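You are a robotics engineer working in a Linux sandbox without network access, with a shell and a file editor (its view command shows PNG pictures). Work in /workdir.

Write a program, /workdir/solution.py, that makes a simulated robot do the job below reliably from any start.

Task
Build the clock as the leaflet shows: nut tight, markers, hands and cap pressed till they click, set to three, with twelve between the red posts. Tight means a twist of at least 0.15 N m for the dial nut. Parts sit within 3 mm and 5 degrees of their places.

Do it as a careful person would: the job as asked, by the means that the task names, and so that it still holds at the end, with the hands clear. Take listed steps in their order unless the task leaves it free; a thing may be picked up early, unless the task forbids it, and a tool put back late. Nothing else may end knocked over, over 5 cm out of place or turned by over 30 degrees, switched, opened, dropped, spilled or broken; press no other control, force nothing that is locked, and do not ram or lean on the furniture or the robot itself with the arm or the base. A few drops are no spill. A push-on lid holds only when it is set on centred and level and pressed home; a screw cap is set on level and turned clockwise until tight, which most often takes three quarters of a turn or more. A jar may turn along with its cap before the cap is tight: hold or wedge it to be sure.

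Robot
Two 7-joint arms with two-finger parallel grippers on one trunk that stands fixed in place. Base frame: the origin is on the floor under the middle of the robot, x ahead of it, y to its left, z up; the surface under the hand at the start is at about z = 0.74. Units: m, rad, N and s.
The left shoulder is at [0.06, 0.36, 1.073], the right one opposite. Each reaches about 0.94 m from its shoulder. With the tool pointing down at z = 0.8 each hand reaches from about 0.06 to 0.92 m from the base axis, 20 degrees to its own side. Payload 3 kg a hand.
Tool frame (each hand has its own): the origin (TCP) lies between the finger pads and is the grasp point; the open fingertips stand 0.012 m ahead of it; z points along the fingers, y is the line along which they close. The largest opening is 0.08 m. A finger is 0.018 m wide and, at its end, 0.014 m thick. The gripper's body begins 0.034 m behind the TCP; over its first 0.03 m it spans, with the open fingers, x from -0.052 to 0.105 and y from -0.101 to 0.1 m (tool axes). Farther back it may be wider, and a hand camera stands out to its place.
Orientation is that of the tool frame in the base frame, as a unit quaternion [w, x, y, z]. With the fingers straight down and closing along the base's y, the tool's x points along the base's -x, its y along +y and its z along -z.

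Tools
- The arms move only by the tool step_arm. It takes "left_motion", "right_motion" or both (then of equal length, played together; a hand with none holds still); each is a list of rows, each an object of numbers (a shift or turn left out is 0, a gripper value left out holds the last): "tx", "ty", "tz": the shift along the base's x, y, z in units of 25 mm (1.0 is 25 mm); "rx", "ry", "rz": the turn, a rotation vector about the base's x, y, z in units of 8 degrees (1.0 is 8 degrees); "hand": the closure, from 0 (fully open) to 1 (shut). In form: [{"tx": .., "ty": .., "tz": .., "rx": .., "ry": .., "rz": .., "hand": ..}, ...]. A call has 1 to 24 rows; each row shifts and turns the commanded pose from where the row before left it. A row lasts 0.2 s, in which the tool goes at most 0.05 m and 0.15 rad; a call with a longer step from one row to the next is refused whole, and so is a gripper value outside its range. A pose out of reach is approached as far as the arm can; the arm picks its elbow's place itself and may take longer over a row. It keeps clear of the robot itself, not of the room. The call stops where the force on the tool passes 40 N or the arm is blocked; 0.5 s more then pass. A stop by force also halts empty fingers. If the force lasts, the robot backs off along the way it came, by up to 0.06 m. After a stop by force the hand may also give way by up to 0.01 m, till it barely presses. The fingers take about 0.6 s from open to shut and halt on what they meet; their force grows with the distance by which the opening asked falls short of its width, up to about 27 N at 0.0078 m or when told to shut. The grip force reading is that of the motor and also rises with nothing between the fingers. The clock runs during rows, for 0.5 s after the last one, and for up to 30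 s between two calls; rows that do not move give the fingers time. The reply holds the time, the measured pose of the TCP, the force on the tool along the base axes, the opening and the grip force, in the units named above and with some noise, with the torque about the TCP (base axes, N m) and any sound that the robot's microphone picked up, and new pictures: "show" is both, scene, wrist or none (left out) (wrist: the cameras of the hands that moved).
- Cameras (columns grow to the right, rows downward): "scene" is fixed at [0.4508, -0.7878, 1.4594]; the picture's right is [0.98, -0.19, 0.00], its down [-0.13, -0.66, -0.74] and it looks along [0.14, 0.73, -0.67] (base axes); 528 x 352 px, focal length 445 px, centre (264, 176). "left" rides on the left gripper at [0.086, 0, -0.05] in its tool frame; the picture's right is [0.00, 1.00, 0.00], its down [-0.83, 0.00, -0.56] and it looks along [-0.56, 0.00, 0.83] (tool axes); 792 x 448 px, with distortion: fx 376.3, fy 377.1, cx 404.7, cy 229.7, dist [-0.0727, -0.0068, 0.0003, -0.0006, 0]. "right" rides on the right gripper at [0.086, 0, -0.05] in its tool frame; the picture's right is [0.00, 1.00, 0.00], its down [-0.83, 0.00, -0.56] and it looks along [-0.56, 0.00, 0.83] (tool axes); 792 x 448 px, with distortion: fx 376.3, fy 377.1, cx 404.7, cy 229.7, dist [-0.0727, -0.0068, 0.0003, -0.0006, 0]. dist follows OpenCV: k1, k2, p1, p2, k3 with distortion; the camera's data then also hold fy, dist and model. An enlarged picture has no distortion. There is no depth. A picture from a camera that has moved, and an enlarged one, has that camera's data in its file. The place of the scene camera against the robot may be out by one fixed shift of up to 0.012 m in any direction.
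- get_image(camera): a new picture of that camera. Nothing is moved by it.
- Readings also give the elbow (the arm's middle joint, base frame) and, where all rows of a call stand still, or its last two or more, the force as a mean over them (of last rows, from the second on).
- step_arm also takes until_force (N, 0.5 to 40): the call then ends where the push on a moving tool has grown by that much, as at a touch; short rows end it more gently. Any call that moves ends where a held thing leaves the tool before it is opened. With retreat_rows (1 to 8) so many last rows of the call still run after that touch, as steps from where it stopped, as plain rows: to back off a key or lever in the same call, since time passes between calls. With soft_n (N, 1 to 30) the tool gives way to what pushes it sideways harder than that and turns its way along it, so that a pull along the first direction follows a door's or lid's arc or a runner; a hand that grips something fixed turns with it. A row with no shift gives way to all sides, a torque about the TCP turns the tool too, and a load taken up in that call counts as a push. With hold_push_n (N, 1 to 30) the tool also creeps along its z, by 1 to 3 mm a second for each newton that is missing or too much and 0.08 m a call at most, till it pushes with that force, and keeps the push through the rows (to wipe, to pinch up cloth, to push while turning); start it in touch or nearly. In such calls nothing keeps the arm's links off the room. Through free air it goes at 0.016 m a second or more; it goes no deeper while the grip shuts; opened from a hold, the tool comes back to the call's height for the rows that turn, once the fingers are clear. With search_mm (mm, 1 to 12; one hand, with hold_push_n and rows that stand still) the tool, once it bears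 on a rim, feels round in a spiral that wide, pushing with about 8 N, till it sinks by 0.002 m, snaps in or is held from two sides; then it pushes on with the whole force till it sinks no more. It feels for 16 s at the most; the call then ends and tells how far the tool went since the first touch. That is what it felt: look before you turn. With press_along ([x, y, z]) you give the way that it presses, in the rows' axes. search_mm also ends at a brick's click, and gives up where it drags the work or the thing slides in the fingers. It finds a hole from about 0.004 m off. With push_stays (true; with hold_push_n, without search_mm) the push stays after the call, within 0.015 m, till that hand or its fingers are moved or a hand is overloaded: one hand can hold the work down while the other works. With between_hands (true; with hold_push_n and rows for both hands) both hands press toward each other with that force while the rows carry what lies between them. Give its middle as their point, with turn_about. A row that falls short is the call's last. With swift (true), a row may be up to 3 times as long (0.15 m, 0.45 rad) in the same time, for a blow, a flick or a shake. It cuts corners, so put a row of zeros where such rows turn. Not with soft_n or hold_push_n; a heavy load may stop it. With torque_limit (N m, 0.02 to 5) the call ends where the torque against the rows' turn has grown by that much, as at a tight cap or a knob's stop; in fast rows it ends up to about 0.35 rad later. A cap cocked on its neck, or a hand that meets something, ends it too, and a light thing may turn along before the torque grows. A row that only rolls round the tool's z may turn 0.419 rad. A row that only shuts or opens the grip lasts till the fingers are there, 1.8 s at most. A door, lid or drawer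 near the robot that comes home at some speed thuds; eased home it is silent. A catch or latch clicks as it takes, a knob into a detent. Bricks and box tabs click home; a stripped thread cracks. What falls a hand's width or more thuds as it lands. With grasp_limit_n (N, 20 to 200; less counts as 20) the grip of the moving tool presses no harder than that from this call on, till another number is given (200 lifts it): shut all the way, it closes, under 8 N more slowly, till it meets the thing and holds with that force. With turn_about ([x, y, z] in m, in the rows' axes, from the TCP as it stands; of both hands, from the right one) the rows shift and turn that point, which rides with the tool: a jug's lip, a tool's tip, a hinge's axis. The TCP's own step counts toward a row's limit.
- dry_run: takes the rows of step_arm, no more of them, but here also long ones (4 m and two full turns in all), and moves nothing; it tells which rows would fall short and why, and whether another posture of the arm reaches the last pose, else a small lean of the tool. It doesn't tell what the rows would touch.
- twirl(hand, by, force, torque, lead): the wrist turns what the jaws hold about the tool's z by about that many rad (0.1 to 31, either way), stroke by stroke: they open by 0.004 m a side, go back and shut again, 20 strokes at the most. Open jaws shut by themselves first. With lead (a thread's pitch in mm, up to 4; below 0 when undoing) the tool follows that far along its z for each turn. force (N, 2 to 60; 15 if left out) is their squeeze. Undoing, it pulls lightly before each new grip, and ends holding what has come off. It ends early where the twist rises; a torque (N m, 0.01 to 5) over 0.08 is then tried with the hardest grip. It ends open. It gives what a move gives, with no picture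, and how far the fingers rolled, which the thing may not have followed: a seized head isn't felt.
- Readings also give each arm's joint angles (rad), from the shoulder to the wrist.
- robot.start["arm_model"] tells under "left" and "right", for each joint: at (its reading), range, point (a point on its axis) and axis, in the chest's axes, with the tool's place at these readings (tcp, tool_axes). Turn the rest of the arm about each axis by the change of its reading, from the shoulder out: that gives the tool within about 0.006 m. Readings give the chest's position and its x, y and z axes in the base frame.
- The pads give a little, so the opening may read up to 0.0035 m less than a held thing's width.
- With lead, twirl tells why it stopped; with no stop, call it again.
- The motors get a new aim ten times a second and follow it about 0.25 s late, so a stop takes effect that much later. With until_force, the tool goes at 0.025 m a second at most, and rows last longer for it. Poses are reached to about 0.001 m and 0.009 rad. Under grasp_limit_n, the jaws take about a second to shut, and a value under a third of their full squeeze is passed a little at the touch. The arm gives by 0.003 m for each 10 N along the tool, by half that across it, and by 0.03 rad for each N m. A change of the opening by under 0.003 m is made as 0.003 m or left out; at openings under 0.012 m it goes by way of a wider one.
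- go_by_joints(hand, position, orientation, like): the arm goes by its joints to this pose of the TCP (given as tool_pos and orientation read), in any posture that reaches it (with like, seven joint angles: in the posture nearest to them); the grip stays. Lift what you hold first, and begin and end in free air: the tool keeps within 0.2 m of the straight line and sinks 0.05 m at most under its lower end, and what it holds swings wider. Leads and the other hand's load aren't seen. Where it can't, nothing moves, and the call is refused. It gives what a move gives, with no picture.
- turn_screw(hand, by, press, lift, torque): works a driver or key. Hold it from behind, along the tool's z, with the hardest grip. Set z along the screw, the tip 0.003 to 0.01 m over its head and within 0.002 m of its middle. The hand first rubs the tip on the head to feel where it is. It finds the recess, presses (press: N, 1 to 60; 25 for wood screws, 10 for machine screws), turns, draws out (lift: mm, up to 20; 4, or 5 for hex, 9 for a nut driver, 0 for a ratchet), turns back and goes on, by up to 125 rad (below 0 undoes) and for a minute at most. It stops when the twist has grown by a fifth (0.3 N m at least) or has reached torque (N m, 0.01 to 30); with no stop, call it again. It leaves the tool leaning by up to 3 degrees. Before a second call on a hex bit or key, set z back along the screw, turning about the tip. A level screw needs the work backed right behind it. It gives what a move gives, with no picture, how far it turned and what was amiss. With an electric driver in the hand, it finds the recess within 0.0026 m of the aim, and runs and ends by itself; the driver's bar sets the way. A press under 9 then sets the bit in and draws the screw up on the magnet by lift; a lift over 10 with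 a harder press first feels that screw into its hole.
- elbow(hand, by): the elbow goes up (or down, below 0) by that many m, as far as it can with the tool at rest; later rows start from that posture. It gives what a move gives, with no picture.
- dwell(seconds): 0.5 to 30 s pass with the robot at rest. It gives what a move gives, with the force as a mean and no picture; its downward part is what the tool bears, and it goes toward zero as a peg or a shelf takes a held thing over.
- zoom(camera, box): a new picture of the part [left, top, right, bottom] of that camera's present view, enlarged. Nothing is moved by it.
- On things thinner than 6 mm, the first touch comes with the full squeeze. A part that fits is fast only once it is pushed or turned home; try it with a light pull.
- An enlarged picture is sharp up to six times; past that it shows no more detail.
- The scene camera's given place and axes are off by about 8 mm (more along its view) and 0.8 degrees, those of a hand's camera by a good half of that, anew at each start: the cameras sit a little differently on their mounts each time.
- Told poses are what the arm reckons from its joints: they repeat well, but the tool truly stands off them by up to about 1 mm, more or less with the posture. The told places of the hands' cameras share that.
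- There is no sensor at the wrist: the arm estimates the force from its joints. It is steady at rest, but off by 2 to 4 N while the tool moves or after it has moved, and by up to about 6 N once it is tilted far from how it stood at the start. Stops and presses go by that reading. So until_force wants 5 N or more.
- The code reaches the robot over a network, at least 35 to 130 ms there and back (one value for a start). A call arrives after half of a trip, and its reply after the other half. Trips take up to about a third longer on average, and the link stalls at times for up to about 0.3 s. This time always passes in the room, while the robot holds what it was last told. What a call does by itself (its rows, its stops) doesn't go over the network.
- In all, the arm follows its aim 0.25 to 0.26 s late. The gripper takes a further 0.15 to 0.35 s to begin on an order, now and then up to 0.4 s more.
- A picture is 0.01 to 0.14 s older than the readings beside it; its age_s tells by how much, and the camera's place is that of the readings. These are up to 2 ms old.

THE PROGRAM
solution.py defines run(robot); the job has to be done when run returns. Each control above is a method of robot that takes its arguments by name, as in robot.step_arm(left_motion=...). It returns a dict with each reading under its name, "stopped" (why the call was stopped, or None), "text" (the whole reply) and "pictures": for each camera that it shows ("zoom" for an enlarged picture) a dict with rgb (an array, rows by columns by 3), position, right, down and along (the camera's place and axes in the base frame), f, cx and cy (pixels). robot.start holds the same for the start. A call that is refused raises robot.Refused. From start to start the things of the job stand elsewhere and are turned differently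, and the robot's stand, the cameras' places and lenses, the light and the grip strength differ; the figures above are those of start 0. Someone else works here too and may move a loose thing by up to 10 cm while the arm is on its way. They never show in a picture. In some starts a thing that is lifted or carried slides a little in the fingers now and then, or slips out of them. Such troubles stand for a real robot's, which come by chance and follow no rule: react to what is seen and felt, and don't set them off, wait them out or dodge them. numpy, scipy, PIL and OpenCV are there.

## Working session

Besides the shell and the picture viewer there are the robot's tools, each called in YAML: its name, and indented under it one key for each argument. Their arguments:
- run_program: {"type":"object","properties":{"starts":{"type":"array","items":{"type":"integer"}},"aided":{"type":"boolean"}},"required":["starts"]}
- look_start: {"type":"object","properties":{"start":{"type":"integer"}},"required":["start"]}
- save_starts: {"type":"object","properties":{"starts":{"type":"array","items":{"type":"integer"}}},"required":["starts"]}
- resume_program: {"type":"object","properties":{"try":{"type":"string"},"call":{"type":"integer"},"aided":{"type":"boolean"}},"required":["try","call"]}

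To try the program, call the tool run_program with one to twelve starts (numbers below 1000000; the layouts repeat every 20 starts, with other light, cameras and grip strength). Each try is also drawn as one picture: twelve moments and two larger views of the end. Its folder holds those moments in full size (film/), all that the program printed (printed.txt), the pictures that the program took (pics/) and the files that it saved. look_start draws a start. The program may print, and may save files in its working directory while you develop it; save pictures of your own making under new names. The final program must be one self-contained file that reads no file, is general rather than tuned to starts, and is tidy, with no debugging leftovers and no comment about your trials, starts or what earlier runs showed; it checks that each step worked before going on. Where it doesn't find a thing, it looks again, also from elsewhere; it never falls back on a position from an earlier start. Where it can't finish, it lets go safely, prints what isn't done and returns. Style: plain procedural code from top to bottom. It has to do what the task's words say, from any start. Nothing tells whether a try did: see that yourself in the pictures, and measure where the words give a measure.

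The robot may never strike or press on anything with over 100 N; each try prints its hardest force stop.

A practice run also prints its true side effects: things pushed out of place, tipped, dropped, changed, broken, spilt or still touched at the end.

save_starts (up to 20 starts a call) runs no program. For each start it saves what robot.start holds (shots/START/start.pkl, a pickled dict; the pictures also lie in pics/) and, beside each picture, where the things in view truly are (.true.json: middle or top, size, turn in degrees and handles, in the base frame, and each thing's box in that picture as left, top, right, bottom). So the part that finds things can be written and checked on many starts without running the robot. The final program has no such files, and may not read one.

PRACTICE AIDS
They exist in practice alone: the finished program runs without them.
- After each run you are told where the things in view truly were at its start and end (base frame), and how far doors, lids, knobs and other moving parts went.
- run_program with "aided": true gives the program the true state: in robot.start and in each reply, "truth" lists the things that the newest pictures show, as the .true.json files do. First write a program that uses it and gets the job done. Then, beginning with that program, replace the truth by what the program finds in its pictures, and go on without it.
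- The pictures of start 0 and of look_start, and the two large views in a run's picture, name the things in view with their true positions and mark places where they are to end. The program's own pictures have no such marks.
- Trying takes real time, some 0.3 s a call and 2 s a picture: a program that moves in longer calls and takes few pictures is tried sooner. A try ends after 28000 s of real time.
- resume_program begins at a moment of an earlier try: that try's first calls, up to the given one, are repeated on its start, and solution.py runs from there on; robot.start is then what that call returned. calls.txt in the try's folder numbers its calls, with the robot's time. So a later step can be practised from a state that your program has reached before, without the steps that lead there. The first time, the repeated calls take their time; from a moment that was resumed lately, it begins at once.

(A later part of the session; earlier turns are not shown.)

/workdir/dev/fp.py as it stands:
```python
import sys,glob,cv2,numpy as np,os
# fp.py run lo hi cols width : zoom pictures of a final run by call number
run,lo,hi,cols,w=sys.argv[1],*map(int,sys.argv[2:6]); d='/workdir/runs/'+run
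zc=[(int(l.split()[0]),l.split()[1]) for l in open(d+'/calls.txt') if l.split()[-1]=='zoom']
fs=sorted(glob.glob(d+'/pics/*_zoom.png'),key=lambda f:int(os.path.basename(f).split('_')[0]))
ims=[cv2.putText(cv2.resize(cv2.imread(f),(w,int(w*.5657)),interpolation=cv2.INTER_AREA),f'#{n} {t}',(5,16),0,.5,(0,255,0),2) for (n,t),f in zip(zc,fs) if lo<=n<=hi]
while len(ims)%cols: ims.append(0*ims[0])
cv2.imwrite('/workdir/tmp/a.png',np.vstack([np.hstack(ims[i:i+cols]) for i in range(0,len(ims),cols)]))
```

```bash
cd /workdir; cat dev/p6_parts.py
```

```text
# ---------------------------------------------------------------- finding and picking up the round parts

def part_size(part):
    return part.blade[-1][0] if len(part.blade) else part.radius


def part_doubts(part, level, height):
    return doubts(level, height, 3 * DEG if len(part.blade) else 0.0)


def part_corners(part, pose, margin=0.0):
    """Points round a part's body and round the end of its pin."""
    rings = [ring(part.radius + margin, z, 12) for z in (margin, -part.height - margin)]
    return place(pose, np.vstack(rings + [ring(part.pin_radius, -part.height - part.pin, 12)])[:, :3])


def hide_part(view, part, pose, margin=MM):
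    hide(view, part_corners(part, pose, margin))
    if len(part.blade):
        blade = [(x, side * (y + margin), -part.height) for x, y in [(0, 4 * MM), *part.blade] for side in (-1, 1)]
        hide(view, place(pose, blade))


def over_clock(point, half=PANEL_HALF):
    return np.abs(place(inverse(W.panel), point)[:2]).max() < half


def leaflet_room(points):
    """How far these points stay in front of the plane of the leaflet, which leans back, once it has been seen."""
    return np.inf if W.leaflet is None else (place(inverse(W.leaflet), points) @ [-1, 0, 0.4]).min()


def look_poses(hand, spot, distance, pitch):
    """Tool poses from which a hand can look at a spot, away from the trunk, the leaflet and the room's side.
    Far out, the tool has to lean less than by this pitch."""
    def is_free(pose):
        body = place(tool_frame(pose), HAND_POINTS)
        return (spare_reach(hand, pose) > 5 * MM and spare_roll(hand, pose) > 8 * DEG and not cramped(hand, pose)
                and pose[0] > 0.33 and body[:, 1].max() < 0.5 and leaflet_room(body) > 10 * MM)

    poses = [next(filter(is_free, (viewpoint(hand, spot, distance, yaw * DEG, lean) for lean in (pitch, 0, -15 * DEG))), None)
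             for yaw in (0, -30, 30, -60, 60, -90, 90)]
    return [pose for pose in poses if pose is not None]


def examine(hand, name, spot):
    """Looks from two sides for a part that lies in any way near a spot. Returns its pose, or None."""
    part, views = PARTS[name], []
    inward = np.clip(bearing(W.cradle[:3, 3] - spot), -45 * DEG, 45 * DEG)
    pairs = [(abs(a[3] + b[3] - 2 * inward) + abs(b[3] - a[3] - 90 * DEG) + 9 * (looker != hand), looker, a, b)
             for looker in HANDS for a, b in permutations(look_poses(looker, spot, 0.2, 15 * DEG), 2) if b[3] - a[3] > 50 * DEG]
    if not pairs:
        return None
    _, hand, *poses = min(pairs, key=lambda pair: pair[0])
    for pose in poses:
        travel(hand, pose)
        views.append(close_view(hand, spot, part_size(part) + 22 * MM))
    pose, score = fit_stray(views, part, spot)
    tint = looks_like(views, name, pose)
    print("   stray", name, spot * 1000, middle_of(part, pose) * 1000, round(lean_of(pose) / DEG), round(bearing(-pose[:, 2]) / DEG), round(score, 2), tint)
    if score < 0.57 or not tint or part_corners(part, pose)[:, 2].min() < W.table - 4 * MM:
        return None
    W.examined = SimpleNamespace(pose=pose, views=views)
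    for view in views:
        hide_part(view, part, pose, 1.5 * MM)
        view.edges = cv2.dilate(np.uint8(np.abs(edge_field(view.shade, view.clear)) > 0.3), np.ones((7, 7), np.uint8))
    return pose


def is_examined(pose):
    return W.examined is not None and W.examined.pose is pose


def stray_spots(name, view):
    """The points at which a picture may show a part that lies about, on the table, the tray or the panel."""
    part, spots = PARTS[name], []
    on_panel = W.panel[2, 3] + part.height / 2
    for spot in find_patches(view, name, W.table + BOARD + part.height)[:40]:
        higher = on_level(view, project(view, spot), on_panel)
        spots.append(higher if W.panel_seated and over_clock(higher) else spot)
    for lifted in (0, part.pin) if W.panel_seated else ():
        poses = find_parts(view, name, on_panel + part.height / 2 + lifted)
        spots += [middle_of(part, pose) for pose in poses if over_clock(pose[:3, 3])]
    return spots


def strays(name, view, near, within):
    """Yields the poses of parts that have fallen or been moved to within some distance of a point, likeliest first.
    Markers that seem to stand in their rack come last."""
    def rank(spot, score):
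        racked = part.pin > 0 and any(apart(spot, point) < 8 * MM for point in standing)
        return apart(spot, near) / within / 4 - score + racked

    part, leaflet = PARTS[name], find_leaflet(view)
    W.leaflet = W.leaflet if leaflet is None else leaflet
    standing = [middle_of(part, pose) for pose in laid_out(view, name)]
    done = [(hole_point(hour), 11 * MM) for hour in W.filled]
    done += [(W.panel[:3, 3], 25 * MM)] * (name in ("large marker", "small marker", "minute hand"))
    found = [spot_stray(view, part, spot) for spot in standing + stray_spots(name, view)
             if apart(spot, near) < within and is_in_front(spot)]
    fresh = (spot for spot, score in sorted(found, key=lambda item: rank(*item))
             if score > 0.55 and all(apart(spot, point) > reach for point, reach in done + W.dismissed))
    for spot in islice(fresh, 6):
        W.dismissed.append((spot, 10 * MM))
        pose = examine(view.hand, name, spot)
        if pose is not None and all(apart(pose[:3, 3], point) > 4 * MM for point, _ in done):
            yield pose


def is_in_front(point):
    """Whether a point lies in front of the leaflet or, while that has not been seen, well clear of where it may stand."""
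    if W.leaflet is None:
        return point[0] < W.cradle[0, 3] + 135 * MM or point[1] > W.cradle[1, 3] + 0.2
    return leaflet_room([point]) > 15 * MM


def laid_out(view, name):
    """The upright parts that a picture shows at their first height, without those on the clock or drawn in the leaflet."""
    part, found = PARTS[name], []
    for pose in find_parts(view, name):
        higher = on_level(view, project(view, pose[:3, 3]), W.panel[2, 3] + part.height)
        mounted = W.panel_seated and (over_clock(higher) or over_clock(pose[:3, 3], BASE_HALF))
        if not mounted and (is_in_front(pose[:3, 3]) or likeness([view], partial(round_outline, part), pose) > 0.7):
            found.append(pose)
    return found


def sightings(name, hand):
    """Yields rough poses of loose parts of this kind: near where one was lost or put, then as laid out, then anywhere."""
    spot, W.lost, W.dismissed, views, tried = W.lost, None, [], [], []
    if spot is not None:
        if W.taken is not None and apart(spot, W.taken[:3, 3]) < 15 * MM:
            yield W.taken
        for pose in look_poses(hand, np.r_[spot[:2], W.table + 30 * MM], 0.27, 22 * DEG)[::3]:
            travel(hand, pose)
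            yield from strays(name, wide_view(hand), spot, 0.2)
    for view in look_around(hand):
        views.append(view)
        for pose in laid_out(view, name)[:3] if any(view is known for known in W.views) else ():
            if sum(apart(pose[:3, 3], point) < 5 * MM for point in tried) < 2:
                tried.append(pose[:3, 3])
                yield pose
                W.views.clear()
                break
    for view in views[::-1]:
        yield from strays(name, view, W.cradle[:3, 3] if spot is None else spot, 0.6)


def measure_part(hand, name, rough, yaw):
    """Comes down over a part that seems upright, looking at it from two heights. Returns its pose, or None."""
    part, pose, views = PARTS[name], rough, []
    outline = partial(round_outline, part)
    for height, span in ((max(W.table + CARRY - rough[2, 3], 80 * MM), 12 * MM), (FINGERTIP + 22 * MM, 6 * MM)):
        travel(hand, pose_at(pose[:3, 3] + height * UP, yaw))
        views.append(close_view(hand, place(pose, [(0, 0, 0), (part_size(part), 0, 0)]), part.radius + span + 4 * MM))
        pose = search(views[-1:], partial(round_outline, without_blade(part)), [pose], span, 0.5 * MM)[0]
        if len(part.blade):
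            pose = aim_blade(views[-1:], part, pose, 25)[0]
        doubt = part_doubts(part, MM, 0) + doubts(ray=along_ray(views[-1], pose[:3, 3], 3 * MM))
        pose = fit(views[-1:], outline, pose, doubt)[0]
        score = likeness(views[-1:], outline, pose)
        print("   part", name, pose[:3, 3] * 1000, round(score, 2), tint_fits(views[-1], name, pose))
        if score < 0.5:
            return None
    both = fit(views, outline, pose, part_doubts(part, 2 * MM, 3 * MM), 2 * MM)[0]
    z = (both[2, 3] + 2 * rough[2, 3]) / 3 if abs(both[2, 3] - rough[2, 3]) < 3 * MM else both[2, 3]
    pose[:3, 3] = on_level(views[-1], project(views[-1], pose[:3, 3]), z)
    detailed = partial(fallen_outline, part)
    if score < 0.65 or part.pin and evidence(views, detailed, flipped(part, both)) > 0.9 * evidence(views, detailed, both):
        closer = examine(hand, name, middle_of(part, pose))
        if closer is not None and not is_upright(part, closer):
            return closer
    return pose if looks_like(views, name, pose) and (score > 0.65 or not part.pin) else None


def is_upright(part, pose):
    return lean_of(pose) < 9 * DEG or (part.bore and not len(part.blade) and lean_of(pose) > 171 * DEG)


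def grip_pose(part, pose, yaw, pitch=0.0, aside=0.0):
    """The tool pose for gripping a part. A lying one is taken at the pads' edge, so that its foot stands out."""
    if is_upright(part, pose) and not pitch:
        return pose_at(middle_of(part, pose) + (part.height / 2 + FINGERTIP - part.grip) * UP + aside * heading(yaw), yaw)
    goal = pose_at(np.zeros(3), yaw, pitch)
    axes, middle = tool_frame(goal)[:3, :3], middle_of(part, pose)
    x = -7 * MM * np.sign(pitch) if pitch else np.clip(aside - 5.5 * MM * (pose[:3, 2] @ axes[:, 0]), -5.5 * MM, 5.5 * MM)
    above = middle[2] - part_corners(part, pose)[:, 2].min() - min(MM, part.height / 8)
    depth = (min(above, 8 * MM) - (9 * MM - abs(x)) * abs(np.sin(pitch))) / np.cos(pitch)
    goal[:3] = middle - axes @ [x, 0, FINGERTIP - depth]
    return goal


def clutter(part, pose, goal):
    """The share of the spots in the fingers' way at which both of the last close looks showed an edge of another thing."""
    if not is_examined(pose) or over_clock(pose[:3, 3]):
        return 0.0
    across = part.radius + np.arange(0, 20) * MM
    spots = np.stack(np.meshgrid(np.arange(-9, 10) * MM, np.r_[across, -across], np.arange(1, 9) * MM), -1)
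    return np.all([lookup(view.edges, project(view, place(tool_frame(goal), spots))) for view in W.examined.views], 0).mean()


def finger_room(name, pose, goal):
    """How far the open fingers stay from the clock's side or, on top of it, from what is mounted there."""
    part = PARTS[name]
    fingers = place(tool_frame(goal), [(x * MM, side * (part.radius + y * MM), z * MM) for side in (-1, 1)
                                       for x in range(-9, 10, 3) for y in (0, 6, 12, 19) for z in (3, 12)])
    if not over_clock(middle_of(part, pose)):
        return np.abs(place(inverse(W.cradle), fingers)[:, :2]).max(1).min() - BASE_HALF
    things = [(hole_point(hour), PARTS[hole_kind(hour)].radius) for hour in W.filled] + [(W.panel[:3, 3], 11 * MM)]
    things += [(W.panel[:3, 3] + along * heading(pointing_to(hour)), 5 * MM) for kind, hour in HOURS.items()
               if SEATS[kind] < SEATS.get(name, 0) for along in np.linspace(15 * MM, part_size(PARTS[kind]) - 4 * MM, 8)]
    return min(np.hypot(*(fingers - point)[:, :2].T).min() - radius for point, radius in things) - MM


def plan_grip(hand, name, pose, pointing=None):
    """The best yaw, pitch and sideways shift of the tool for gripping a part, or None if the hand cannot get at it."""
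    part, position, options = PARTS[name], pose[:3, 3], []
    floor = part_corners(part, pose)[:, 2].min()
    blade, lying = bearing(pose[:, 0]), 9 * DEG < lean_of(pose) < 171 * DEG
    best_yaw = blade if len(part.blade) else bearing(-pose[:, 2]) if lying else 0.0
    ways = [(pitch * DEG, 0.0) for pitch in (0, 15, -15, 30, 40)] + [(0.0, -5 * MM), (0.0, 5 * MM)] * is_examined(pose)
    for yaw in yaw_choices(hand, position, best_yaw + np.arange(0, 360, 180 if len(part.blade) else 15) * DEG):
        cost = abs(yaw)
        if lying and not len(part.blade):
            cost += {0: 0, 180: 5, 90: 9, 270: 9}.get(round((yaw - best_yaw) / DEG) % 360, 16)
        if pointing is not None and not yaw_choices(hand, W.cradle[:3, 3], [yaw + pointing - blade]):
            cost += 30
        for pitch, aside in ways:
            goal = grip_pose(part, pose, yaw, pitch, aside)
            room = min(clearance(goal, floor), leaflet_room(place(tool_frame(goal), HAND_POINTS)))
            short = max(0, 4 * MM - room) + max(0, -finger_room(name, pose, goal)) + cramped(hand, goal) / 5
            failures = sum(np.exp(-(apart(goal, tried) / (5 * MM)) ** 2 - (wrap(yaw - tried[3], np.pi) / (20 * DEG)) ** 2)
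                           for tried in W.failed_grips)
            awkward = 13 * bool(pitch) + abs(pitch) + 4 * bool(aside) + 150 * np.sqrt(clutter(part, pose, goal))
            if spare_reach(hand, goal) > 5 * MM and not is_unsafe(hand, goal):
                options.append((cost + 5 * short / MM + 20 * failures + awkward, yaw, pitch, aside))
    return min(options)[1:] if options else None


def take_part(hand, name, pose, goal):
    """Comes down on a part with open jaws, grips it and lifts it."""
    part, soft, width = PARTS[name], name == "rubber washer", 0.0
    touched = touch_down(hand, goal[2], step=2 * MM)
    if touched and part.height > 5 * MM:
        lift(hand, 0.7 * MM)
    if pose_now(hand)[2] < goal[2] + max(part.grip / 2, 2.5 * MM):
        set_jaws(hand, 0, 20 if soft else 200)
        width = opening(hand)
    narrowest = min(2 * part.radius, part.height + part.pin + 20 * MM * bool(part.bore)) - (7 if soft else 3.5) * MM
    if not narrowest < width < 2 * part.radius + 4 * MM:
        W.failed_grips.append(goal)
        W.lost = pose[:3, 3]
        raise Trouble(f"the {name} could not be gripped")
    hold(hand, name, pose)
    W.held.pose[1, 3] -= middle_of(part, W.held.pose)[1]
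    W.held.gripped = W.held.pose.copy()
    print("   grip", W.held.pose[:3, 3] * 1000, round(goal[3] / DEG), touched)
    move(hand, raised(W.aim[hand], 10 * MM), 0.025)
    rise(hand)


def spare_spot(hand):
    """A place on the panel's near edge, beside the holes, where a hand may stand a part for a moment."""
    return place(square(W.panel), [-81 * MM, SIDE[hand] * 52 * MM, 0])


def set_down():
    """Stands the held part on a free spot, as upright as the wrist can manage, to be taken anew. Washers and hands go back
    where they were laid out. The others go on the panel's near edge, where the hand has room to lean far over."""
    hand, name, held = W.held.hand, W.held.name, W.held.pose
    part, pitch = PARTS[name], np.arctan2(held[0, 2], -held[2, 2])
    if W.panel_seated and part.height > 5 * MM and not len(part.blade):
        spot = spare_spot(hand)
        pitch = 90 * DEG if abs(pitch) > 100 * DEG and abs(wrap(pitch - 140 * DEG)) < 90 * DEG else pitch * (pitch > -45 * DEG)
        yaw = bearing(square(W.panel)[:, 0]) - SIDE[hand] * np.pi * (pitch > 20 * DEG)
    else:
        home = W.homes.get(name, upright(place(square(W.cradle), [-0.17, 0, part.height])))
        spot, pitch = place(home, -part.height * UP), np.clip(pitch, -20 * DEG, 40 * DEG)
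        yaws = bearing(home[:, 0]) + np.array([0, np.pi]) if len(part.blade) else np.arange(0, 360, 30) * DEG
        yaw = max(yaw_choices(hand, spot, yaws),
                  key=lambda yaw: min(clearance(pose_at(spot + 10 * MM * UP, yaw, pitch), 0), 4 * MM))
    goal = pose_at(np.zeros(3), yaw, pitch)
    pose = tool_frame(goal) @ held
    goal[:3] = spot - np.r_[middle_of(part, pose)[:2], part_corners(part, pose)[:, 2].min()]
    above = np.r_[goal[:2], W.table + CARRY]
    travel(hand, roomy(hand, pose_at(above, yaw)))
    move(hand, pose_at(above, yaw, pitch))
    if not touch_down(hand, goal[2] + 12 * MM, 9, 4 * MM):
        touch_down(hand, goal[2] - 5 * MM, step=1.5 * MM)
    print("   set down", round(pitch / DEG), (pose_now(hand) - goal)[:3] * 1000)
    let_go()
    rise(hand)
    move(hand, roomy(hand, pose_at(W.aim[hand][:3], yaw)))
    W.lost = spot


def try_to_take(name, hand, pose, pointing):
    """Takes a sighted part. If it lies badly or out of this hand's reach, it is set down in a better way instead.
    Returns whether it was there."""
    part = PARTS[name]
    taker = hand if plan_grip(hand, name, pose, pointing) else other(hand)
    plan = plan_grip(taker, name, pose, pointing)
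    if plan is None:
        return False
    yaw, pitch, aside = plan
    direct = is_upright(part, pose) and not pitch and not aside
    if not direct and not is_examined(pose):
        pose = examine(taker, name, middle_of(part, pose))
        return pose is not None and try_to_take(name, hand, pose, pointing)
    set_jaws(taker, 2 * part.radius + 10 * MM)
    if is_upright(part, pose):
        pose = rough = upright(middle_of(part, pose) + part.height / 2 * UP, bearing(pose[:, 0]))
    if direct:
        pose = measure_part(taker, name, rough, yaw)
        if pose is None or not is_upright(part, pose):
            return pose is not None and try_to_take(name, hand, pose, pointing)
        yaw += wrap(bearing(pose[:, 0]) - bearing(rough[:, 0]))
    if is_upright(part, pose) and not over_clock(pose[:3, 3], POST[1]):
        W.homes.setdefault(name, pose)
    goal = grip_pose(part, pose, yaw, pitch, aside)
    if direct:
        travel(taker, raised(goal, part.grip + 5 * MM))
    else:
        print("   plan", taker, round(yaw / DEG), round(pitch / DEG), aside * 1000, round(clutter(part, pose, goal), 3))
        above = np.r_[goal[:2], W.table + CARRY]
        travel(taker, roomy(taker, pose_at(above, yaw)))
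        move(taker, pose_at(above, yaw, pitch))
        touch_down(taker, goal[2] + 25 * MM, step=4 * MM)
    W.taken = pose if direct else None
    for view in W.views:
        hide_part(view, part, pose, 4 * MM)
    take_part(taker, name, pose, goal)
    if abs(W.held.pose[1, 2]) > 0.2 and not len(part.blade):
        W.held.pose = inverse(tool_now(taker)) @ frame(middle_of(part, tool_now(taker) @ W.held.pose) + part.height / 2 * UP)
    ready = is_upright(part, pose) and (name in HOURS or not pitch) and not (aside and name == "dial nut")
    if taker != hand or not ready:
        set_down()
    return True


def fetch(name, hand, pointing=None):
    """Gets a part of this kind upright into the hand, unless it is still there from an earlier attempt."""
    if W.held is not None and W.held.spoiled:
        set_down()
    for _ in range(5):
        if W.held is not None or not any(try_to_take(name, hand, pose, pointing) for pose in sightings(name, hand)):
            break
    if W.held is None:
        raise Trouble(f"the {name} was not found")


def held_outline(part, eye):
    """A part between the pads, which squash it if it is of rubber."""
    edges, across = round_outline(part, eye), W.held.pose[1, :3]
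    squash = (W.held.name == "rubber washer") * max(0.0, 1 - opening(W.held.hand) / (2 * part.radius))
    return edges @ np.kron(np.eye(2), np.eye(3) - squash * np.outer(across, across))


def fit_held(view, part, pose, across, along, tip=0.0):
    """Fits a part between the pads, given how far it may be off across and along the fingers and how far tipped."""
    if len(part.blade):
        aimed, score = aim_blade([view], part, pose, 45)
        pose = aimed if score > 0.3 else pose
    doubt = np.diag([across, 0.4 * MM, along, 0, tip, 3 * DEG * bool(len(part.blade))]) @ np.kron(np.eye(2), view.tool[:3, :3].T)
    return fit([view], partial(held_outline, part), pose, doubt, 1.5 * MM, 0.35)


def fit_slid(view, part, expected, tips):
    """Fits a part that has slid along the fingers and may have tipped by one of these angles."""
    axes = view.tool[:3, :3]
    poses = [frame(slide * axes[:, 2]) @ tipped(expected, tip * axes[:, 1], -part.height / 2 * UP)
             for tip in tips for slide in np.arange(-3 * MM, 9 * MM, 0.4 * MM)]
    pose = search([view], partial(held_outline, without_blade(part)), poses, 0.4 * MM, 0.4 * MM, [axes[:, 1], np.zeros(3)])[0]
    return fit_held(view, part, pose, 0.5 * MM, 2 * MM, 5 * DEG * (len(tips) > 1))


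def measure_held(view):
    """Measures again how the part sits in the jaws, and masks it in the picture."""
    name, expected = W.held.name, view.tool @ W.held.gripped
    part = PARTS[name]
    pose, seen = fit_held(view, part, expected, 2 * MM, 0.1 * MM)
    off = (pose - expected)[:3, 3] @ view.tool[:3, 0]
    pose[:3, 3] -= 0.4 * off * view.tool[:3, 0]
    print("   held", round(off * 1000, 2), (inverse(view.tool) @ pose)[:3, 3] * 1000, round(wrap(bearing(pose[:, 0]) - bearing(expected[:, 0])) / DEG, 1), round(seen, 2))
    seen *= abs(off) < 2 * MM
    for tips, margin in (([0.0], 0.1), (np.arange(-24, 25, 4) * DEG, 0.2)):
        if seen < (0.4 if part.dome else 0.6):
            slid, slid_seen = fit_slid(view, part, expected, tips)
            print("   SLID?", view.tool[:3, :3].T @ (middle_of(part, slid) - middle_of(part, expected)) * 1000, round(lean_of(slid) / DEG), round(slid_seen, 2))
            if slid_seen > max(seen + margin, 0.55):
                pose, seen, W.held.gripped = slid, slid_seen, inverse(view.tool) @ slid
    if seen < 0.35 or not tint_fits(view, name, pose):
        W.held.spoiled = True
        raise Trouble(f"the {name} is not to be made out in the fingers")
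    W.held.pose = inverse(view.tool) @ pose
    hide_part(view, part, pose)


def tool_with(position, yaw):
    """The tool pose at this yaw that has the held part upright, with the middle of its foot at a position."""
    pose = pose_at(np.zeros(3), yaw)
    axis = (tool_frame(pose) @ W.held.pose)[:3, 2]
    pose[4:] = np.cross(axis, UP)[:2] / np.sinc(np.arccos(np.clip(axis[2], -1, 1)) / np.pi)
    pose[:3] = position - place(tool_frame(pose) @ W.held.pose, [0, 0, -PARTS[W.held.name].height])
    return pose


def held_point():
    return place(tool_now(W.held.hand), W.held.pose[:3, 3])
```

```bash
cd /workdir; cat dev/p6b_mount.py
```

```text
# ---------------------------------------------------------------- keeping track of the clock, whose cradle is loose

def shaft_point(height):
    return place(W.movement, [0, 0, height])


def hole_point(hour):
    return place(W.panel, hole_places()[hour])


def seat_point(name):
    """Where the middle of a part's foot belongs."""
    return hole_point(W.hour) if PARTS[name].pin else shaft_point(SEATS[name])


def hand_for(point, preferred="left"):
    if W.held is not None:
        return W.held.hand
    return preferred if spare_reach(preferred, pose_at(point + 14 * MM * UP)) > 15 * MM else other(preferred)


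def follow_clock(pose, former):
    """Moves all that is known of the clock on the table as one of its parts was seen to have moved."""
    now, before = (upright(np.r_[seen[:2, 3], 0], bearing(seen[:, 0])) for seen in (pose, former))
    change = now @ inverse(before)
    W.cradle, W.movement, W.panel = change @ W.cradle, change @ W.movement, change @ W.panel


def measure_dial(hand, point):
    """Measures the dial about a point, past what the hand may hold. Returns the picture."""
    view = hide_held(close_view(hand, point, 85 * MM))
    pose = search([view], dial_outline, turned(W.panel, np.arange(-3, 4) * DEG), 8 * MM, 0.7 * MM)[0]
    pose, seen = fit([view], dial_outline, pose, doubts(2 * MM, MM, DEG))
    print("   dial", (pose - W.panel)[:3, 3] * 1000, round(seen, 2))
    if seen < 0.5:
        raise Trouble("the panel is not where it was")
    follow_clock(pose, W.panel)
    W.panel = pose
    return view


def measure_shaft(views, outline):
    """Measures where the shaft stands. With the panel on, the dial has been measured first."""
    pose = search(views, outline, [W.movement], (1.6 if W.panel_seated else 5) * MM, 0.4 * MM)[0]
    pose, seen = fit(views, outline, pose, doubts(MM, 0.3 * MM), 0.6 * MM)
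    print("   shaft", (pose - W.movement)[:3, 3] * 1000, round(seen, 2), round(likeness(views, outline, pose), 2))
    if seen > 0.45:
        follow_clock(pose, W.movement)
    elif not W.panel_seated:
        raise Trouble("the shaft is not where it was")


def part_at(hand, name):
    """Looks whether a part stands on its seat or a little above it. Returns the pose of its foot, or None."""
    part, highest = without_blade(PARTS[name]), (10 if name == "dial nut" else 5) * MM
    outline = partial(round_outline, part)
    for yaw in (0, -60 * DEG):
        travel(hand, pose_at(seat_point(name) + 62 * MM * UP, yaw))
        if W.panel_seated:
            measure_dial(hand, seat_point(name))
        view = close_view(hand, [seat_point(name), seat_point(name) + 30 * MM * UP], part.radius + 10 * MM)
        if SEATS.get(name, 1) < SEATS["hour hand"]:
            measure_shaft([view], partial(shaft_outline, above=SEATS[name] + part.height + highest - 3 * MM))
        foot = seat_point(name)
        poses = [upright(foot + (part.height + up) * UP) for up in np.arange(-1.5 * MM, highest, 0.4 * MM)]
        pose = search([view], outline, poses, 1.2 * MM, 0.4 * MM, [heading(yaw + np.pi / 2), np.zeros(3)])[0]
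        pose, seen = fit([view], outline, pose, doubts(0.3 * MM, MM), 0.7 * MM)
        print("   sits", (pose[:3, 3] - foot - part.height * UP) * 1000, round(seen, 2), round(likeness([view], outline, pose), 2))
        if seen > 0.45 and tint_fits(view, name, pose):
            return pose @ frame(-part.height * UP)
    return None


def already_there(hand, name):
    """Whether an earlier attempt has left the part in its place."""
    there = W.attempt > 0 and W.held is None and part_at(hand, name) is not None
    W.lost, W.clicked = (None, W.clicked) if there else (W.lost, False)
    return there


def view_dial(hand, yaws):
    """Measures the dial from high up, at the handiest of these yaws. Returns the picture."""
    poses = [viewpoint(hand, W.panel[:3, 3], 0.25, yaw, 15 * DEG) for yaw in yaw_choices(hand, W.panel[:3, 3], yaws)]
    travel(hand, max(poses, key=lambda pose: min(spare_reach(hand, pose), 10 * MM) - cramped(hand, pose)))
    set_jaws(hand, FULL_OPENING)
    return measure_dial(hand, W.panel[:3, 3])


def pointing_to(hour):
    return bearing(W.cradle[:, 0]) - hour * np.pi / 6


def blade_error(view, name):
    """The angle by which one of the clock's hands, which may droop, has to turn to point to its hour."""
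    part, pointing = PARTS[name], pointing_to(HOURS[name])
    outline = partial(blade_outline, part)
    levels = turned(upright(seat_point(name) + part.height * UP, pointing), np.arange(-60, 61) * DEG)
    poses = [tipped(pose, droop * DEG * pose[:3, 1], -part.height / 2 * UP) for pose in levels for droop in (0, 3, 6, 9)]
    pose = search([view], outline, poses, 0, 0.6 * MM)[0]
    pose, seen = fit([view], outline, pose, doubts(0.3 * MM, MM, 3 * DEG, 2 * DEG))
    print("   blade", round(wrap(bearing(pose[:, 0]) - pointing) / DEG, 1), "droop", round(-np.arcsin(pose[2, 0]) / DEG, 1), round(seen, 2), round(likeness([view], outline, pose), 2))
    if seen < 0.4:
        raise Trouble(f"the {name} is not to be seen on the shaft")
    return wrap(pointing - bearing(pose[:, 0]))


# ---------------------------------------------------------------- putting parts on the shaft

def blade_yaw(pointing):
    """The tool's yaw over the clock at which the held hand points this way."""
    hand = W.held.hand
    yaw = pointing - bearing((TOOL_DOWN @ W.held.pose[:3, :3])[:, 0])
    choices = [wrap(yaw) + turns * 2 * np.pi for turns in (-1, 0, 1)]
    return max(choices, key=lambda choice: spare_roll(hand, pose_at(W.movement[:3, 3], choice)))


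def over_shaft(pointing=None):
    """Brings the held part just over the shaft's tip, measuring both. Returns the tool pose that has it on its seat."""
    hand, name, views = W.held.hand, W.held.name, []
    part, yaw = PARTS[name], 0.0 if pointing is None else blade_yaw(pointing)
    aside = max((yaw - 50 * DEG, yaw + 50 * DEG), key=lambda look: spare_roll(hand, pose_at(W.movement[:3, 3], look)))
    for look in (aside, yaw):
        beside = 13 * MM * bool(len(part.blade)) * heading(look + np.pi / 2)
        (move if views else travel)(hand, tool_with(shaft_point(SHAFT[-1][1]) + 12 * MM * UP + beside, look))
        if W.panel_seated and not views:
            measure_dial(hand, W.panel[:3, 3])
        tip = place(tool_now(hand) @ W.held.pose, [part_size(part), 0, -part.height])
        views.append(close_view(hand, [shaft_point(SEATS[name] - 8 * MM), held_point(), tip], part.radius + 7 * MM))
        measure_held(views[-1])
    measure_shaft(views, partial(stack_outline, name))
    yaw = 0.0 if pointing is None else blade_yaw(pointing)
    move(hand, tool_with(shaft_point(SHAFT[-1][1] + 2.5 * MM), yaw), 0.05)
    return tool_with(seat_point(name), yaw)


def slide_on(hand, goal, slack, caught=0.0):
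    """Lowers the held part to within some slack of its seat, feeling for the opening if it bears on a rim.
    Otherwise it is lifted off again, unless it is low enough to have been caught."""
    def within(height):
        print("   down", (pose_now(hand) - goal)[:3] * 1000)
        return W.clicked or pose_now(hand)[2] < goal[2] + height

    touch_down(hand, goal[2] - 2.5 * MM, step=1.5 * MM)
    if within(slack):
        return
    push(hand, 8, search_mm=2.5)
    if not within(min(slack, 4 * MM)):
        touch_down(hand, goal[2] - 2.5 * MM, step=1.5 * MM)
    if within(max(slack, caught)):
        return
    rise(hand)
    W.held.spoiled = W.attempt % 2 == 1
    raise Trouble(f"the {W.held.name} does not go on")


def press_with_fingers(hand, name, force):
    """Presses on a part's top with the fingertips, which stand to both sides of the shaft if it goes through."""
    part = PARTS[name]
    pose = pose_at(seat_point(name) + (part.height + FINGERTIP) * UP)
    set_jaws(hand, 6 * MM if len(part.blade) else 3 * part.bore)
    travel(hand, raised(pose, 20 * MM))
    touch_down(hand, pose[2] - 3 * MM, step=1.2 * MM)
    push(hand, force)
    print("   top press", (pose_now(hand) - pose)[:3] * 1000, W.clicked)
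    lift(hand, 30 * MM)


def fit_washer(name):
    hand = hand_for(shaft_point(SHAFT[-1][1]))
    if not already_there(hand, name):
        fetch(name, hand)
        slide_on(hand, over_shaft(), SHAFT[0][1] - SEATS[name] - 3 * MM)
        let_go()
    for _ in range(2):
        pose = part_at(hand, name)
        if pose is not None and pose[2, 3] < seat_point(name)[2] + 2.5 * MM:
            return
        press_with_fingers(hand, name, 6)
    W.lost = seat_point(name)
    raise Trouble(f"the {name} does not lie flat in its place")


def nut_is_tight(hand):
    """Whether a short further turn meets a twist well over the one asked for."""
    width = 2 * PARTS["dial nut"].radius
    if spare_roll(hand, W.aim[hand] - np.r_[0, 0, 0, 30 * DEG, 0, 0]) < 0:
        move(hand, W.aim[hand] + np.r_[0, 0, 0, 45 * DEG, 0, 0])
    gripped, start = grip(hand, width), W.aim[hand].copy()
    stopped = play({hand: [start - np.r_[0, 0, 0, angle, 0, 0] for angle in np.arange(3, 16, 3) * DEG]}, torque_limit=NUT_TWIST)
    print("   twist", round((pose_now(hand) - start)[3] / DEG, 1), bool(stopped))
    return gripped and stopped is not None and "torque" in stopped


def twirl(hand, angle, lead):
    """Turns the nut clockwise stroke by stroke. Returns whether the twist has risen."""
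    stopped = note(W.robot.twirl(hand=hand, by=angle, force=15, torque=NUT_TWIST, lead=lead / MM))["stopped"]
    follow_wrist(hand)
    return "twist" in (stopped or "")


def tighten_nut():
    """Starts the nut on its thread and runs it down, taking it afresh where it stands after every few turns."""
    hand, name = hand_for(shaft_point(SHAFT[-1][1])), "dial nut"
    part, tight = PARTS[name], False
    if not already_there(hand, name):
        fetch(name, hand)
        slide_on(hand, over_shaft(), 8.2 * MM, 13 * MM)
        W.held = None
        twirl(hand, 12, NUT_PITCH)
        lift(hand, 30 * MM)
    for _ in range(7):
        pose = part_at(hand, name)
        if pose is None:
            W.lost = seat_point(name)
            raise Trouble("the dial nut is not on the bush")
        left = max(pose[2, 3] - seat_point(name)[2], 0.0)
        if tight and left < 2.5 * MM:
            return
        set_jaws(hand, 2 * part.radius + 10 * MM)
        move(hand, grip_pose(part, upright(seat_point(name) + (part.height + left / 2) * UP), W.aim[hand][3]), 0.05)
        tight = (twirl(hand, 31, NUT_PITCH / 2) or left < 1.5 * MM) and nut_is_tight(hand)
        set_jaws(hand, 2 * part.radius + 10 * MM)
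        lift(hand, 30 * MM)
    raise Trouble("the dial nut does not come tight")


def turn_hand(hand, name, angle):
    """Turns a hand by its hub while it is still loose on the shaft."""
    part, seat = PARTS[name], seat_point(name)
    yaws = yaw_choices(hand, seat, pointing_to(HOURS[name]) - angle + np.array([0, np.pi]))
    yaw = next((yaw for yaw in yaws if spare_roll(hand, pose_at(seat, yaw + angle)) > 3 * DEG), yaws[0])
    goal = grip_pose(part, upright(seat + (part.height + MM) * UP), yaw)
    set_jaws(hand, 2 * part.radius + 8 * MM)
    travel(hand, raised(goal, 30 * MM))
    touch_down(hand, goal[2], step=3 * MM)
    set_jaws(hand, 0)
    play(lines({hand: W.aim[hand] + np.r_[0, 0, 0, angle, 0, 0]}, 0.03), torque_limit=0.25)
    set_jaws(hand, 2 * part.radius + 8 * MM)
    lift(hand, 30 * MM)


def fit_hand(name, preferred):
    """A hand may turn in the jaws and is fast once it has clicked, so it is pressed home only when it is seen to point right.
    The look goes along its blade, which droops while it is loose."""
    hand, hour = hand_for(shaft_point(SHAFT[-1][1]), preferred), HOURS[name]
    if not already_there(hand, name):
        fetch(name, hand, pointing_to(hour))
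        slide_on(hand, over_shaft(pointing_to(hour)), 3 * MM)
        let_go()
    for _ in range(6):
        if W.clicked:
            return
        error = blade_error(view_dial(hand, pointing_to(hour) + np.array([0, np.pi])), name)
        if abs(error) > (1.5 + W.attempt / 2) * DEG:
            turn_hand(hand, name, error)
        else:
            press_with_fingers(hand, name, 30)
    if not W.clicked:
        raise Trouble(f"the {name} does not click home at {hour}")


def click_home(hand, name):
    """Presses the held part home, and then with the fingertips if it has not clicked."""
    if W.held is not None:
        push(hand, 20)
        print("   pushed", W.clicked)
        let_go()
    for force in (28, 30, 30):
        if W.clicked:
            return
        if part_at(hand, name) is None:
            W.lost = seat_point(name)
            raise Trouble(f"the {name} is not in its place")
        press_with_fingers(hand, name, force)
    if not W.clicked:
        raise Trouble(f"the {name} does not click")


def fit_cap():
    hand, name = hand_for(shaft_point(SHAFT[-1][1])), "cap"
    if not already_there(hand, name):
        fetch(name, hand)
        slide_on(hand, over_shaft(), 2.2 * MM)
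    click_home(hand, name)


# ---------------------------------------------------------------- the markers

def over_hole(hour):
    """Brings the held marker just over its hole, measuring both. Returns the tool pose that has it on its seat."""
    hand, part = W.held.hand, PARTS[W.held.name]
    travel(hand, tool_with(hole_point(hour) + 60 * MM * UP, 0.0))
    measure_dial(hand, hole_point(hour))
    move(hand, tool_with(hole_point(hour) + (part.pin + 10 * MM) * UP, 0.0))
    view = close_view(hand, [hole_point(hour), held_point()], 14 * MM)
    measure_held(view)
    outline = partial(hole_outline, hole_kind(hour))
    hole = search([view], outline, [upright(hole_point(hour))], 2 * MM, 0.3 * MM)[0]
    hole, seen = fit([view], outline, hole, doubts(MM, 0.3 * MM), 0.6 * MM)
    print("   hole", hour, (hole[:3, 3] - hole_point(hour)) * 1000, round(seen, 2))
    middle = (hole[:3, 3] + hole_point(hour)) / 2 if seen > 0.45 else hole_point(hour)
    move(hand, tool_with(middle + (part.pin + 2 * MM) * UP, 0.0), 0.03)
    return tool_with(middle, 0.0)


def set_marker(name):
    """Sets a marker into one of the empty holes of its size, those beside the left hand's spare spot last."""
    if W.attempt == 0:
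        empty = [hour for hour in range(12) if hole_kind(hour) == name and hour not in W.filled]
        W.hour = max(empty, key=lambda hour: apart(hole_point(hour), spare_spot("left")))
    hand = hand_for(hole_point(W.hour))
    if not already_there(hand, name):
        fetch(name, hand)
        slide_on(hand, over_hole(W.hour), 2.3 * MM)
    click_home(hand, name)
    W.filled.add(W.hour)
```

```bash
cd /workdir; awk '$1>=590' runs/068_start207/calls.txt | awk '{printf "%s:%s(%s) ", $1, substr($4,1,2), $2}' | fold -w 220 | head -40; python3 dev/fp.py 068_start207 590 720 5 380
```

```text
590:st(899.4) 591:st(901.5) 592:st(902.6) 593:st(903.9) 594:st(906.5) 595:dw(907.5) 596:zo(907.6) 597:zo(907.7) 598:zo(907.8) 599:zo(907.9) 600:st(909.8) 601:dw(910.8) 602:zo(910.9) 603:zo(911.0) 604:zo(911.0) 605:zo(911
.2) 606:st(913.0) 607:st(914.5) 608:dw(915.6) 609:zo(915.6) 610:st(916.6) 611:dw(917.7) 612:zo(917.7) 613:st(918.5) 614:st(920.5) 615:st(921.7) 616:st(922.8) 617:st(924.0) 618:st(927.1) 619:st(927.9) 620:dw(928.9) 621:zo
(929.0) 622:st(930.3) 623:dw(931.3) 624:zo(931.4) 625:st(932.7) 626:st(934.7) 627:st(936.9) 628:st(939.0) 629:st(939.9) 630:st(940.9) 631:st(941.8) 632:st(942.6) 633:dw(943.7) 634:zo(943.7) 635:zo(943.9) 636:st(945.1) 63
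7:st(946.0) 638:st(950.8) 639:st(952.9) 640:st(953.9) 641:st(954.6) 642:dw(955.7) 643:zo(955.7) 644:zo(955.9) 645:st(956.8) 646:st(957.5) 647:go(959.7) 648:st(960.5) 649:dw(961.5) 650:zo(961.6) 651:zo(961.8) 652:dw(962.9
) 653:st(964.3) 654:st(965.1) 655:st(966.3) 656:go(968.6) 657:dw(969.7) 658:zo(969.8) 659:st(971.1) 660:st(972.0) 661:dw(973.0) 662:zo(973.1) 663:zo(973.3) 664:st(974.1) 665:st(974.9) 666:go(977.0) 667:st(977.9) 668:dw(9
79.0) 669:zo(979.0) 670:zo(979.2) 671:st(980.0) 672:st(981.4) 673:go(983.5) 674:dw(984.6) 675:zo(984.6) 676:zo(984.7) 677:zo(984.9) 678:zo(985.0) 679:st(993.7) 680:go(996.6) 681:dw(997.7) 682:zo(997.7) 683:st(999.0) 684:
go(1001.9) 685:dw(1003.0) 686:zo(1003.0) 687:st(1011.4) 688:st(1012.4) 689:st(1013.1) 690:st(1015.9) 691:st(1019.0) 692:st(1020.2) 693:st(1021.3) 694:st(1022.3) 695:st(1024.0) 696:go(1028.7) 697:st(1031.8) 698:st(1035.2)
 699:st(1037.9) 700:st(1039.0) 701:st(1040.0) 702:st(1040.7) 703:st(1043.7) 704:st(1045.0) 705:go(1049.8) 706:dw(1050.9) 707:zo(1050.9) 708:zo(1051.0) 709:zo(1051.1) 710:zo(1051.2) 711:st(1060.0) 712:go(1062.2) 713:dw(10
63.2) 714:zo(1063.3) 715:st(1064.6) 716:go(1067.5) 717:dw(1068.5) 718:zo(1068.6) 719:st(1077.0) 720:st(1078.8) 721:dw(1079.8) 722:zo(1079.9) 723:st(1081.0) 724:dw(1082.1) 725:zo(1082.2) 726:st(1083.0) 727:st(1084.9) 728:
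st(1086.1) 729:st(1087.2) 730:st(1088.2) 731:st(1089.9) 732:st(1090.7) 733:dw(1091.7) 734:zo(1091.8) 735:st(1093.1) 736:dw(1094.2) 737:zo(1094.2) 738:st(1095.2) 739:st(1097.5) 740:st(1099.6) 741:st(1101.6) 742:st(1102.6)
 743:st(1103.5) 744:st(1105.5) 745:dw(1106.5) 746:zo(1106.6) 747:zo(1106.7) 748:zo(1106.8) 749:zo(1106.9) 750:st(1108.6) 751:dw(1109.7) 752:zo(1109.9) 753:zo(1110.0) 754:zo(1110.1) 755:zo(1110.2) 756:st(1111.8) 757:st(11
13.3) 758:dw(1114.3) 759:zo(1114.4) 760:st(1115.4) 761:dw(1116.5) 762:zo(1116.5) 763:st(1117.3) 764:st(1119.3) 765:st(1120.2) 766:st(1121.4) 767:st(1122.5) 768:st(1126.5) 769:st(1127.2) 770:dw(1128.3) 771:zo(1128.4) 772:
st(1129.7) 773:dw(1130.7) 774:zo(1130.8) 775:st(1132.1) 776:st(1134.2) 777:st(1136.3) 778:st(1137.9) 779:st(1138.9) 780:st(1139.6) 781:dw(1140.7) 782:zo(1140.7) 783:zo(1141.0) 784:st(1142.2) 785:st(1142.9) 786:st(1146.9)
 787:st(1149.1) 788:st(1150.0) 789:st(1150.8) 790:dw(1151.8) 791:zo(1151.9) 792:zo(1152.1) 793:st(1152.9) 794:st(1153.8) 795:st(1158.0) 796:st(1160.1) 797:st(1161.1) 798:st(1161.8) 799:dw(1162.9) 800:zo(1162.9) 801:zo(11
63.1) 802:st(1163.9) 803:st(1164.7) 804:st(1168.7) 805:st(1170.8) 806:st(1171.8) 807:dw(1172.8) 808:st(1174.3) 809:st(1175.2) 810:st(1176.5) 811:dw(1177.6) 812:zo(1177.7) 813:st(1179.0) 814:st(1179.8) 815:dw(1180.8) 816:
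zo(1180.8) 817:zo(1181.0) 818:st(1181.8) 819:dw(1182.9) 820:zo(1183.0) 821:zo(1183.2) 822:st(1184.2) 823:st(1185.0) 824:st(1189.6) 825:st(1191.7) 826:st(1192.8) 827:st(1193.5) 828:dw(1194.6) 829:zo(1194.6) 830:zo(1194.8)
 831:st(1195.6) 832:st(1196.4) 833:st(1200.6) 834:st(1202.7) 835:st(1203.7) 836:st(1204.6) 837:dw(1205.6) 838:zo(1205.7) 839:zo(1205.9) 840:st(1206.7) 841:st(1207.6) 842:st(1211.7) 843:st(1213.9) 844:st(1214.8) 845:dw(12
15.9) 846:st(1217.0) 847:st(1218.0) 848:st(1219.3) 849:dw(1220.3) 850:zo(1220.4) 851:st(1221.7) 852:st(1222.5) 853:dw(1223.5) 854:zo(1223.6) 855:zo(1223.8) 856:st(1224.6) 857:dw(1225.7) 858:zo(1225.7) 859:zo(1225.9) 860:
st(1226.9) 861:st(1227.6) 862:st(1231.6) 863:st(1233.8) 864:st(1234.8) 865:st(1235.5) 866:dw(1236.5) 867:zo(1236.6) 868:zo(1236.8) 869:st(1237.6) 870:st(1238.3) 871:st(1242.4) 872:st(1244.6) 873:st(1245.5) 874:st(1246.4)
 875:dw(1247.5) 876:zo(1247.5) 877:zo(1247.7) 878:st(1248.5) 879:st(1249.4) 880:st(1253.7) 881:st(1255.8) 882:st(1256.7) 883:dw(1257.8) 884:st(1258.9) 885:st(1259.9) 886:st(1261.2) 887:dw(1262.2) 888:zo(1262.3) 889:st(12
64.4) 890:st(1265.9) 891:dw(1267.0) 892:zo(1267.0) 893:zo(1267.2) 894:st(1268.0) 895:dw(1269.0) 896:zo(1269.1) 897:zo(1269.3) 898:st(1270.5) 899:st(1271.2) 900:st(1275.1) 901:st(1277.3) 902:st(1278.4) 903:st(1279.1) 904:
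dw(1280.2) 905:zo(1280.2) 906:zo(1280.4) 907:st(1281.2) 908:st(1282.1) 909:st(1286.2) 910:st(1288.4) 911:st(1289.4) 912:st(1290.1) 913:dw(1291.2) 914:zo(1291.2) 915:zo(1291.4) 916:st(1292.2) 917:st(1293.0) 918:go(1295.2)
 919:st(1296.0) 920:dw(1297.0) 921:zo(1297.1) 922:zo(1297.3) 923:dw(1298.4) 924:st(1300.0) 925:st(1300.8) 926:st(1302.1) 927:go(1304.1) 928:dw(1305.2) 929:zo(1305.2) 930:st(1306.6) 931:st(1307.4) 932:dw(1308.4) 933:zo(13
08.5) 934:zo(1308.7) 935:st(1309.5) 936:dw(1310.5) 937:zo(1310.6) 938:zo(1310.8) 939:st(1311.9) 940:st(1312.8) 941:st(1316.9) 942:st(1319.0) 943:st(1320.0) 944:st(1320.8) 945:dw(1321.8) 946:zo(1321.8) 947:zo(1322.0) 948:
st(1322.8) 949:st(1323.6) 950:go(1325.8) 951:st(1326.5) 952:dw(1327.5) 953:zo(1327.6) 954:zo(1327.8) 955:dw(1328.9) 956:st(1330.3) 957:st(1331.0) 958:st(1332.2) 959:go(1334.2) 960:dw(1335.3) 961:zo(1335.3) 962:st(1336.8)
 963:st(1337.6) 964:dw(1338.6) 965:zo(1338.7) 966:zo(1338.9) 967:st(1339.7) 968:dw(1340.7) 969:zo(1340.8) 970:zo(1341.0) 971:st(1342.0) 972:st(1342.8) 973:st(1347.2) 974:st(1349.3) 975:st(1350.3) 976:st(1351.0) 977:dw(13
52.1) 978:zo(1352.1) 979:zo(1352.3) 980:st(1353.1) 981:st(1354.0) 982:go(1356.2) 983:st(1357.0) 984:dw(1358.0) 985:zo(1358.1) 986:zo(1358.3) 987:dw(1359.4) 988:st(1361.0) 989:st(1361.8) 990:go(1364.9) 
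```

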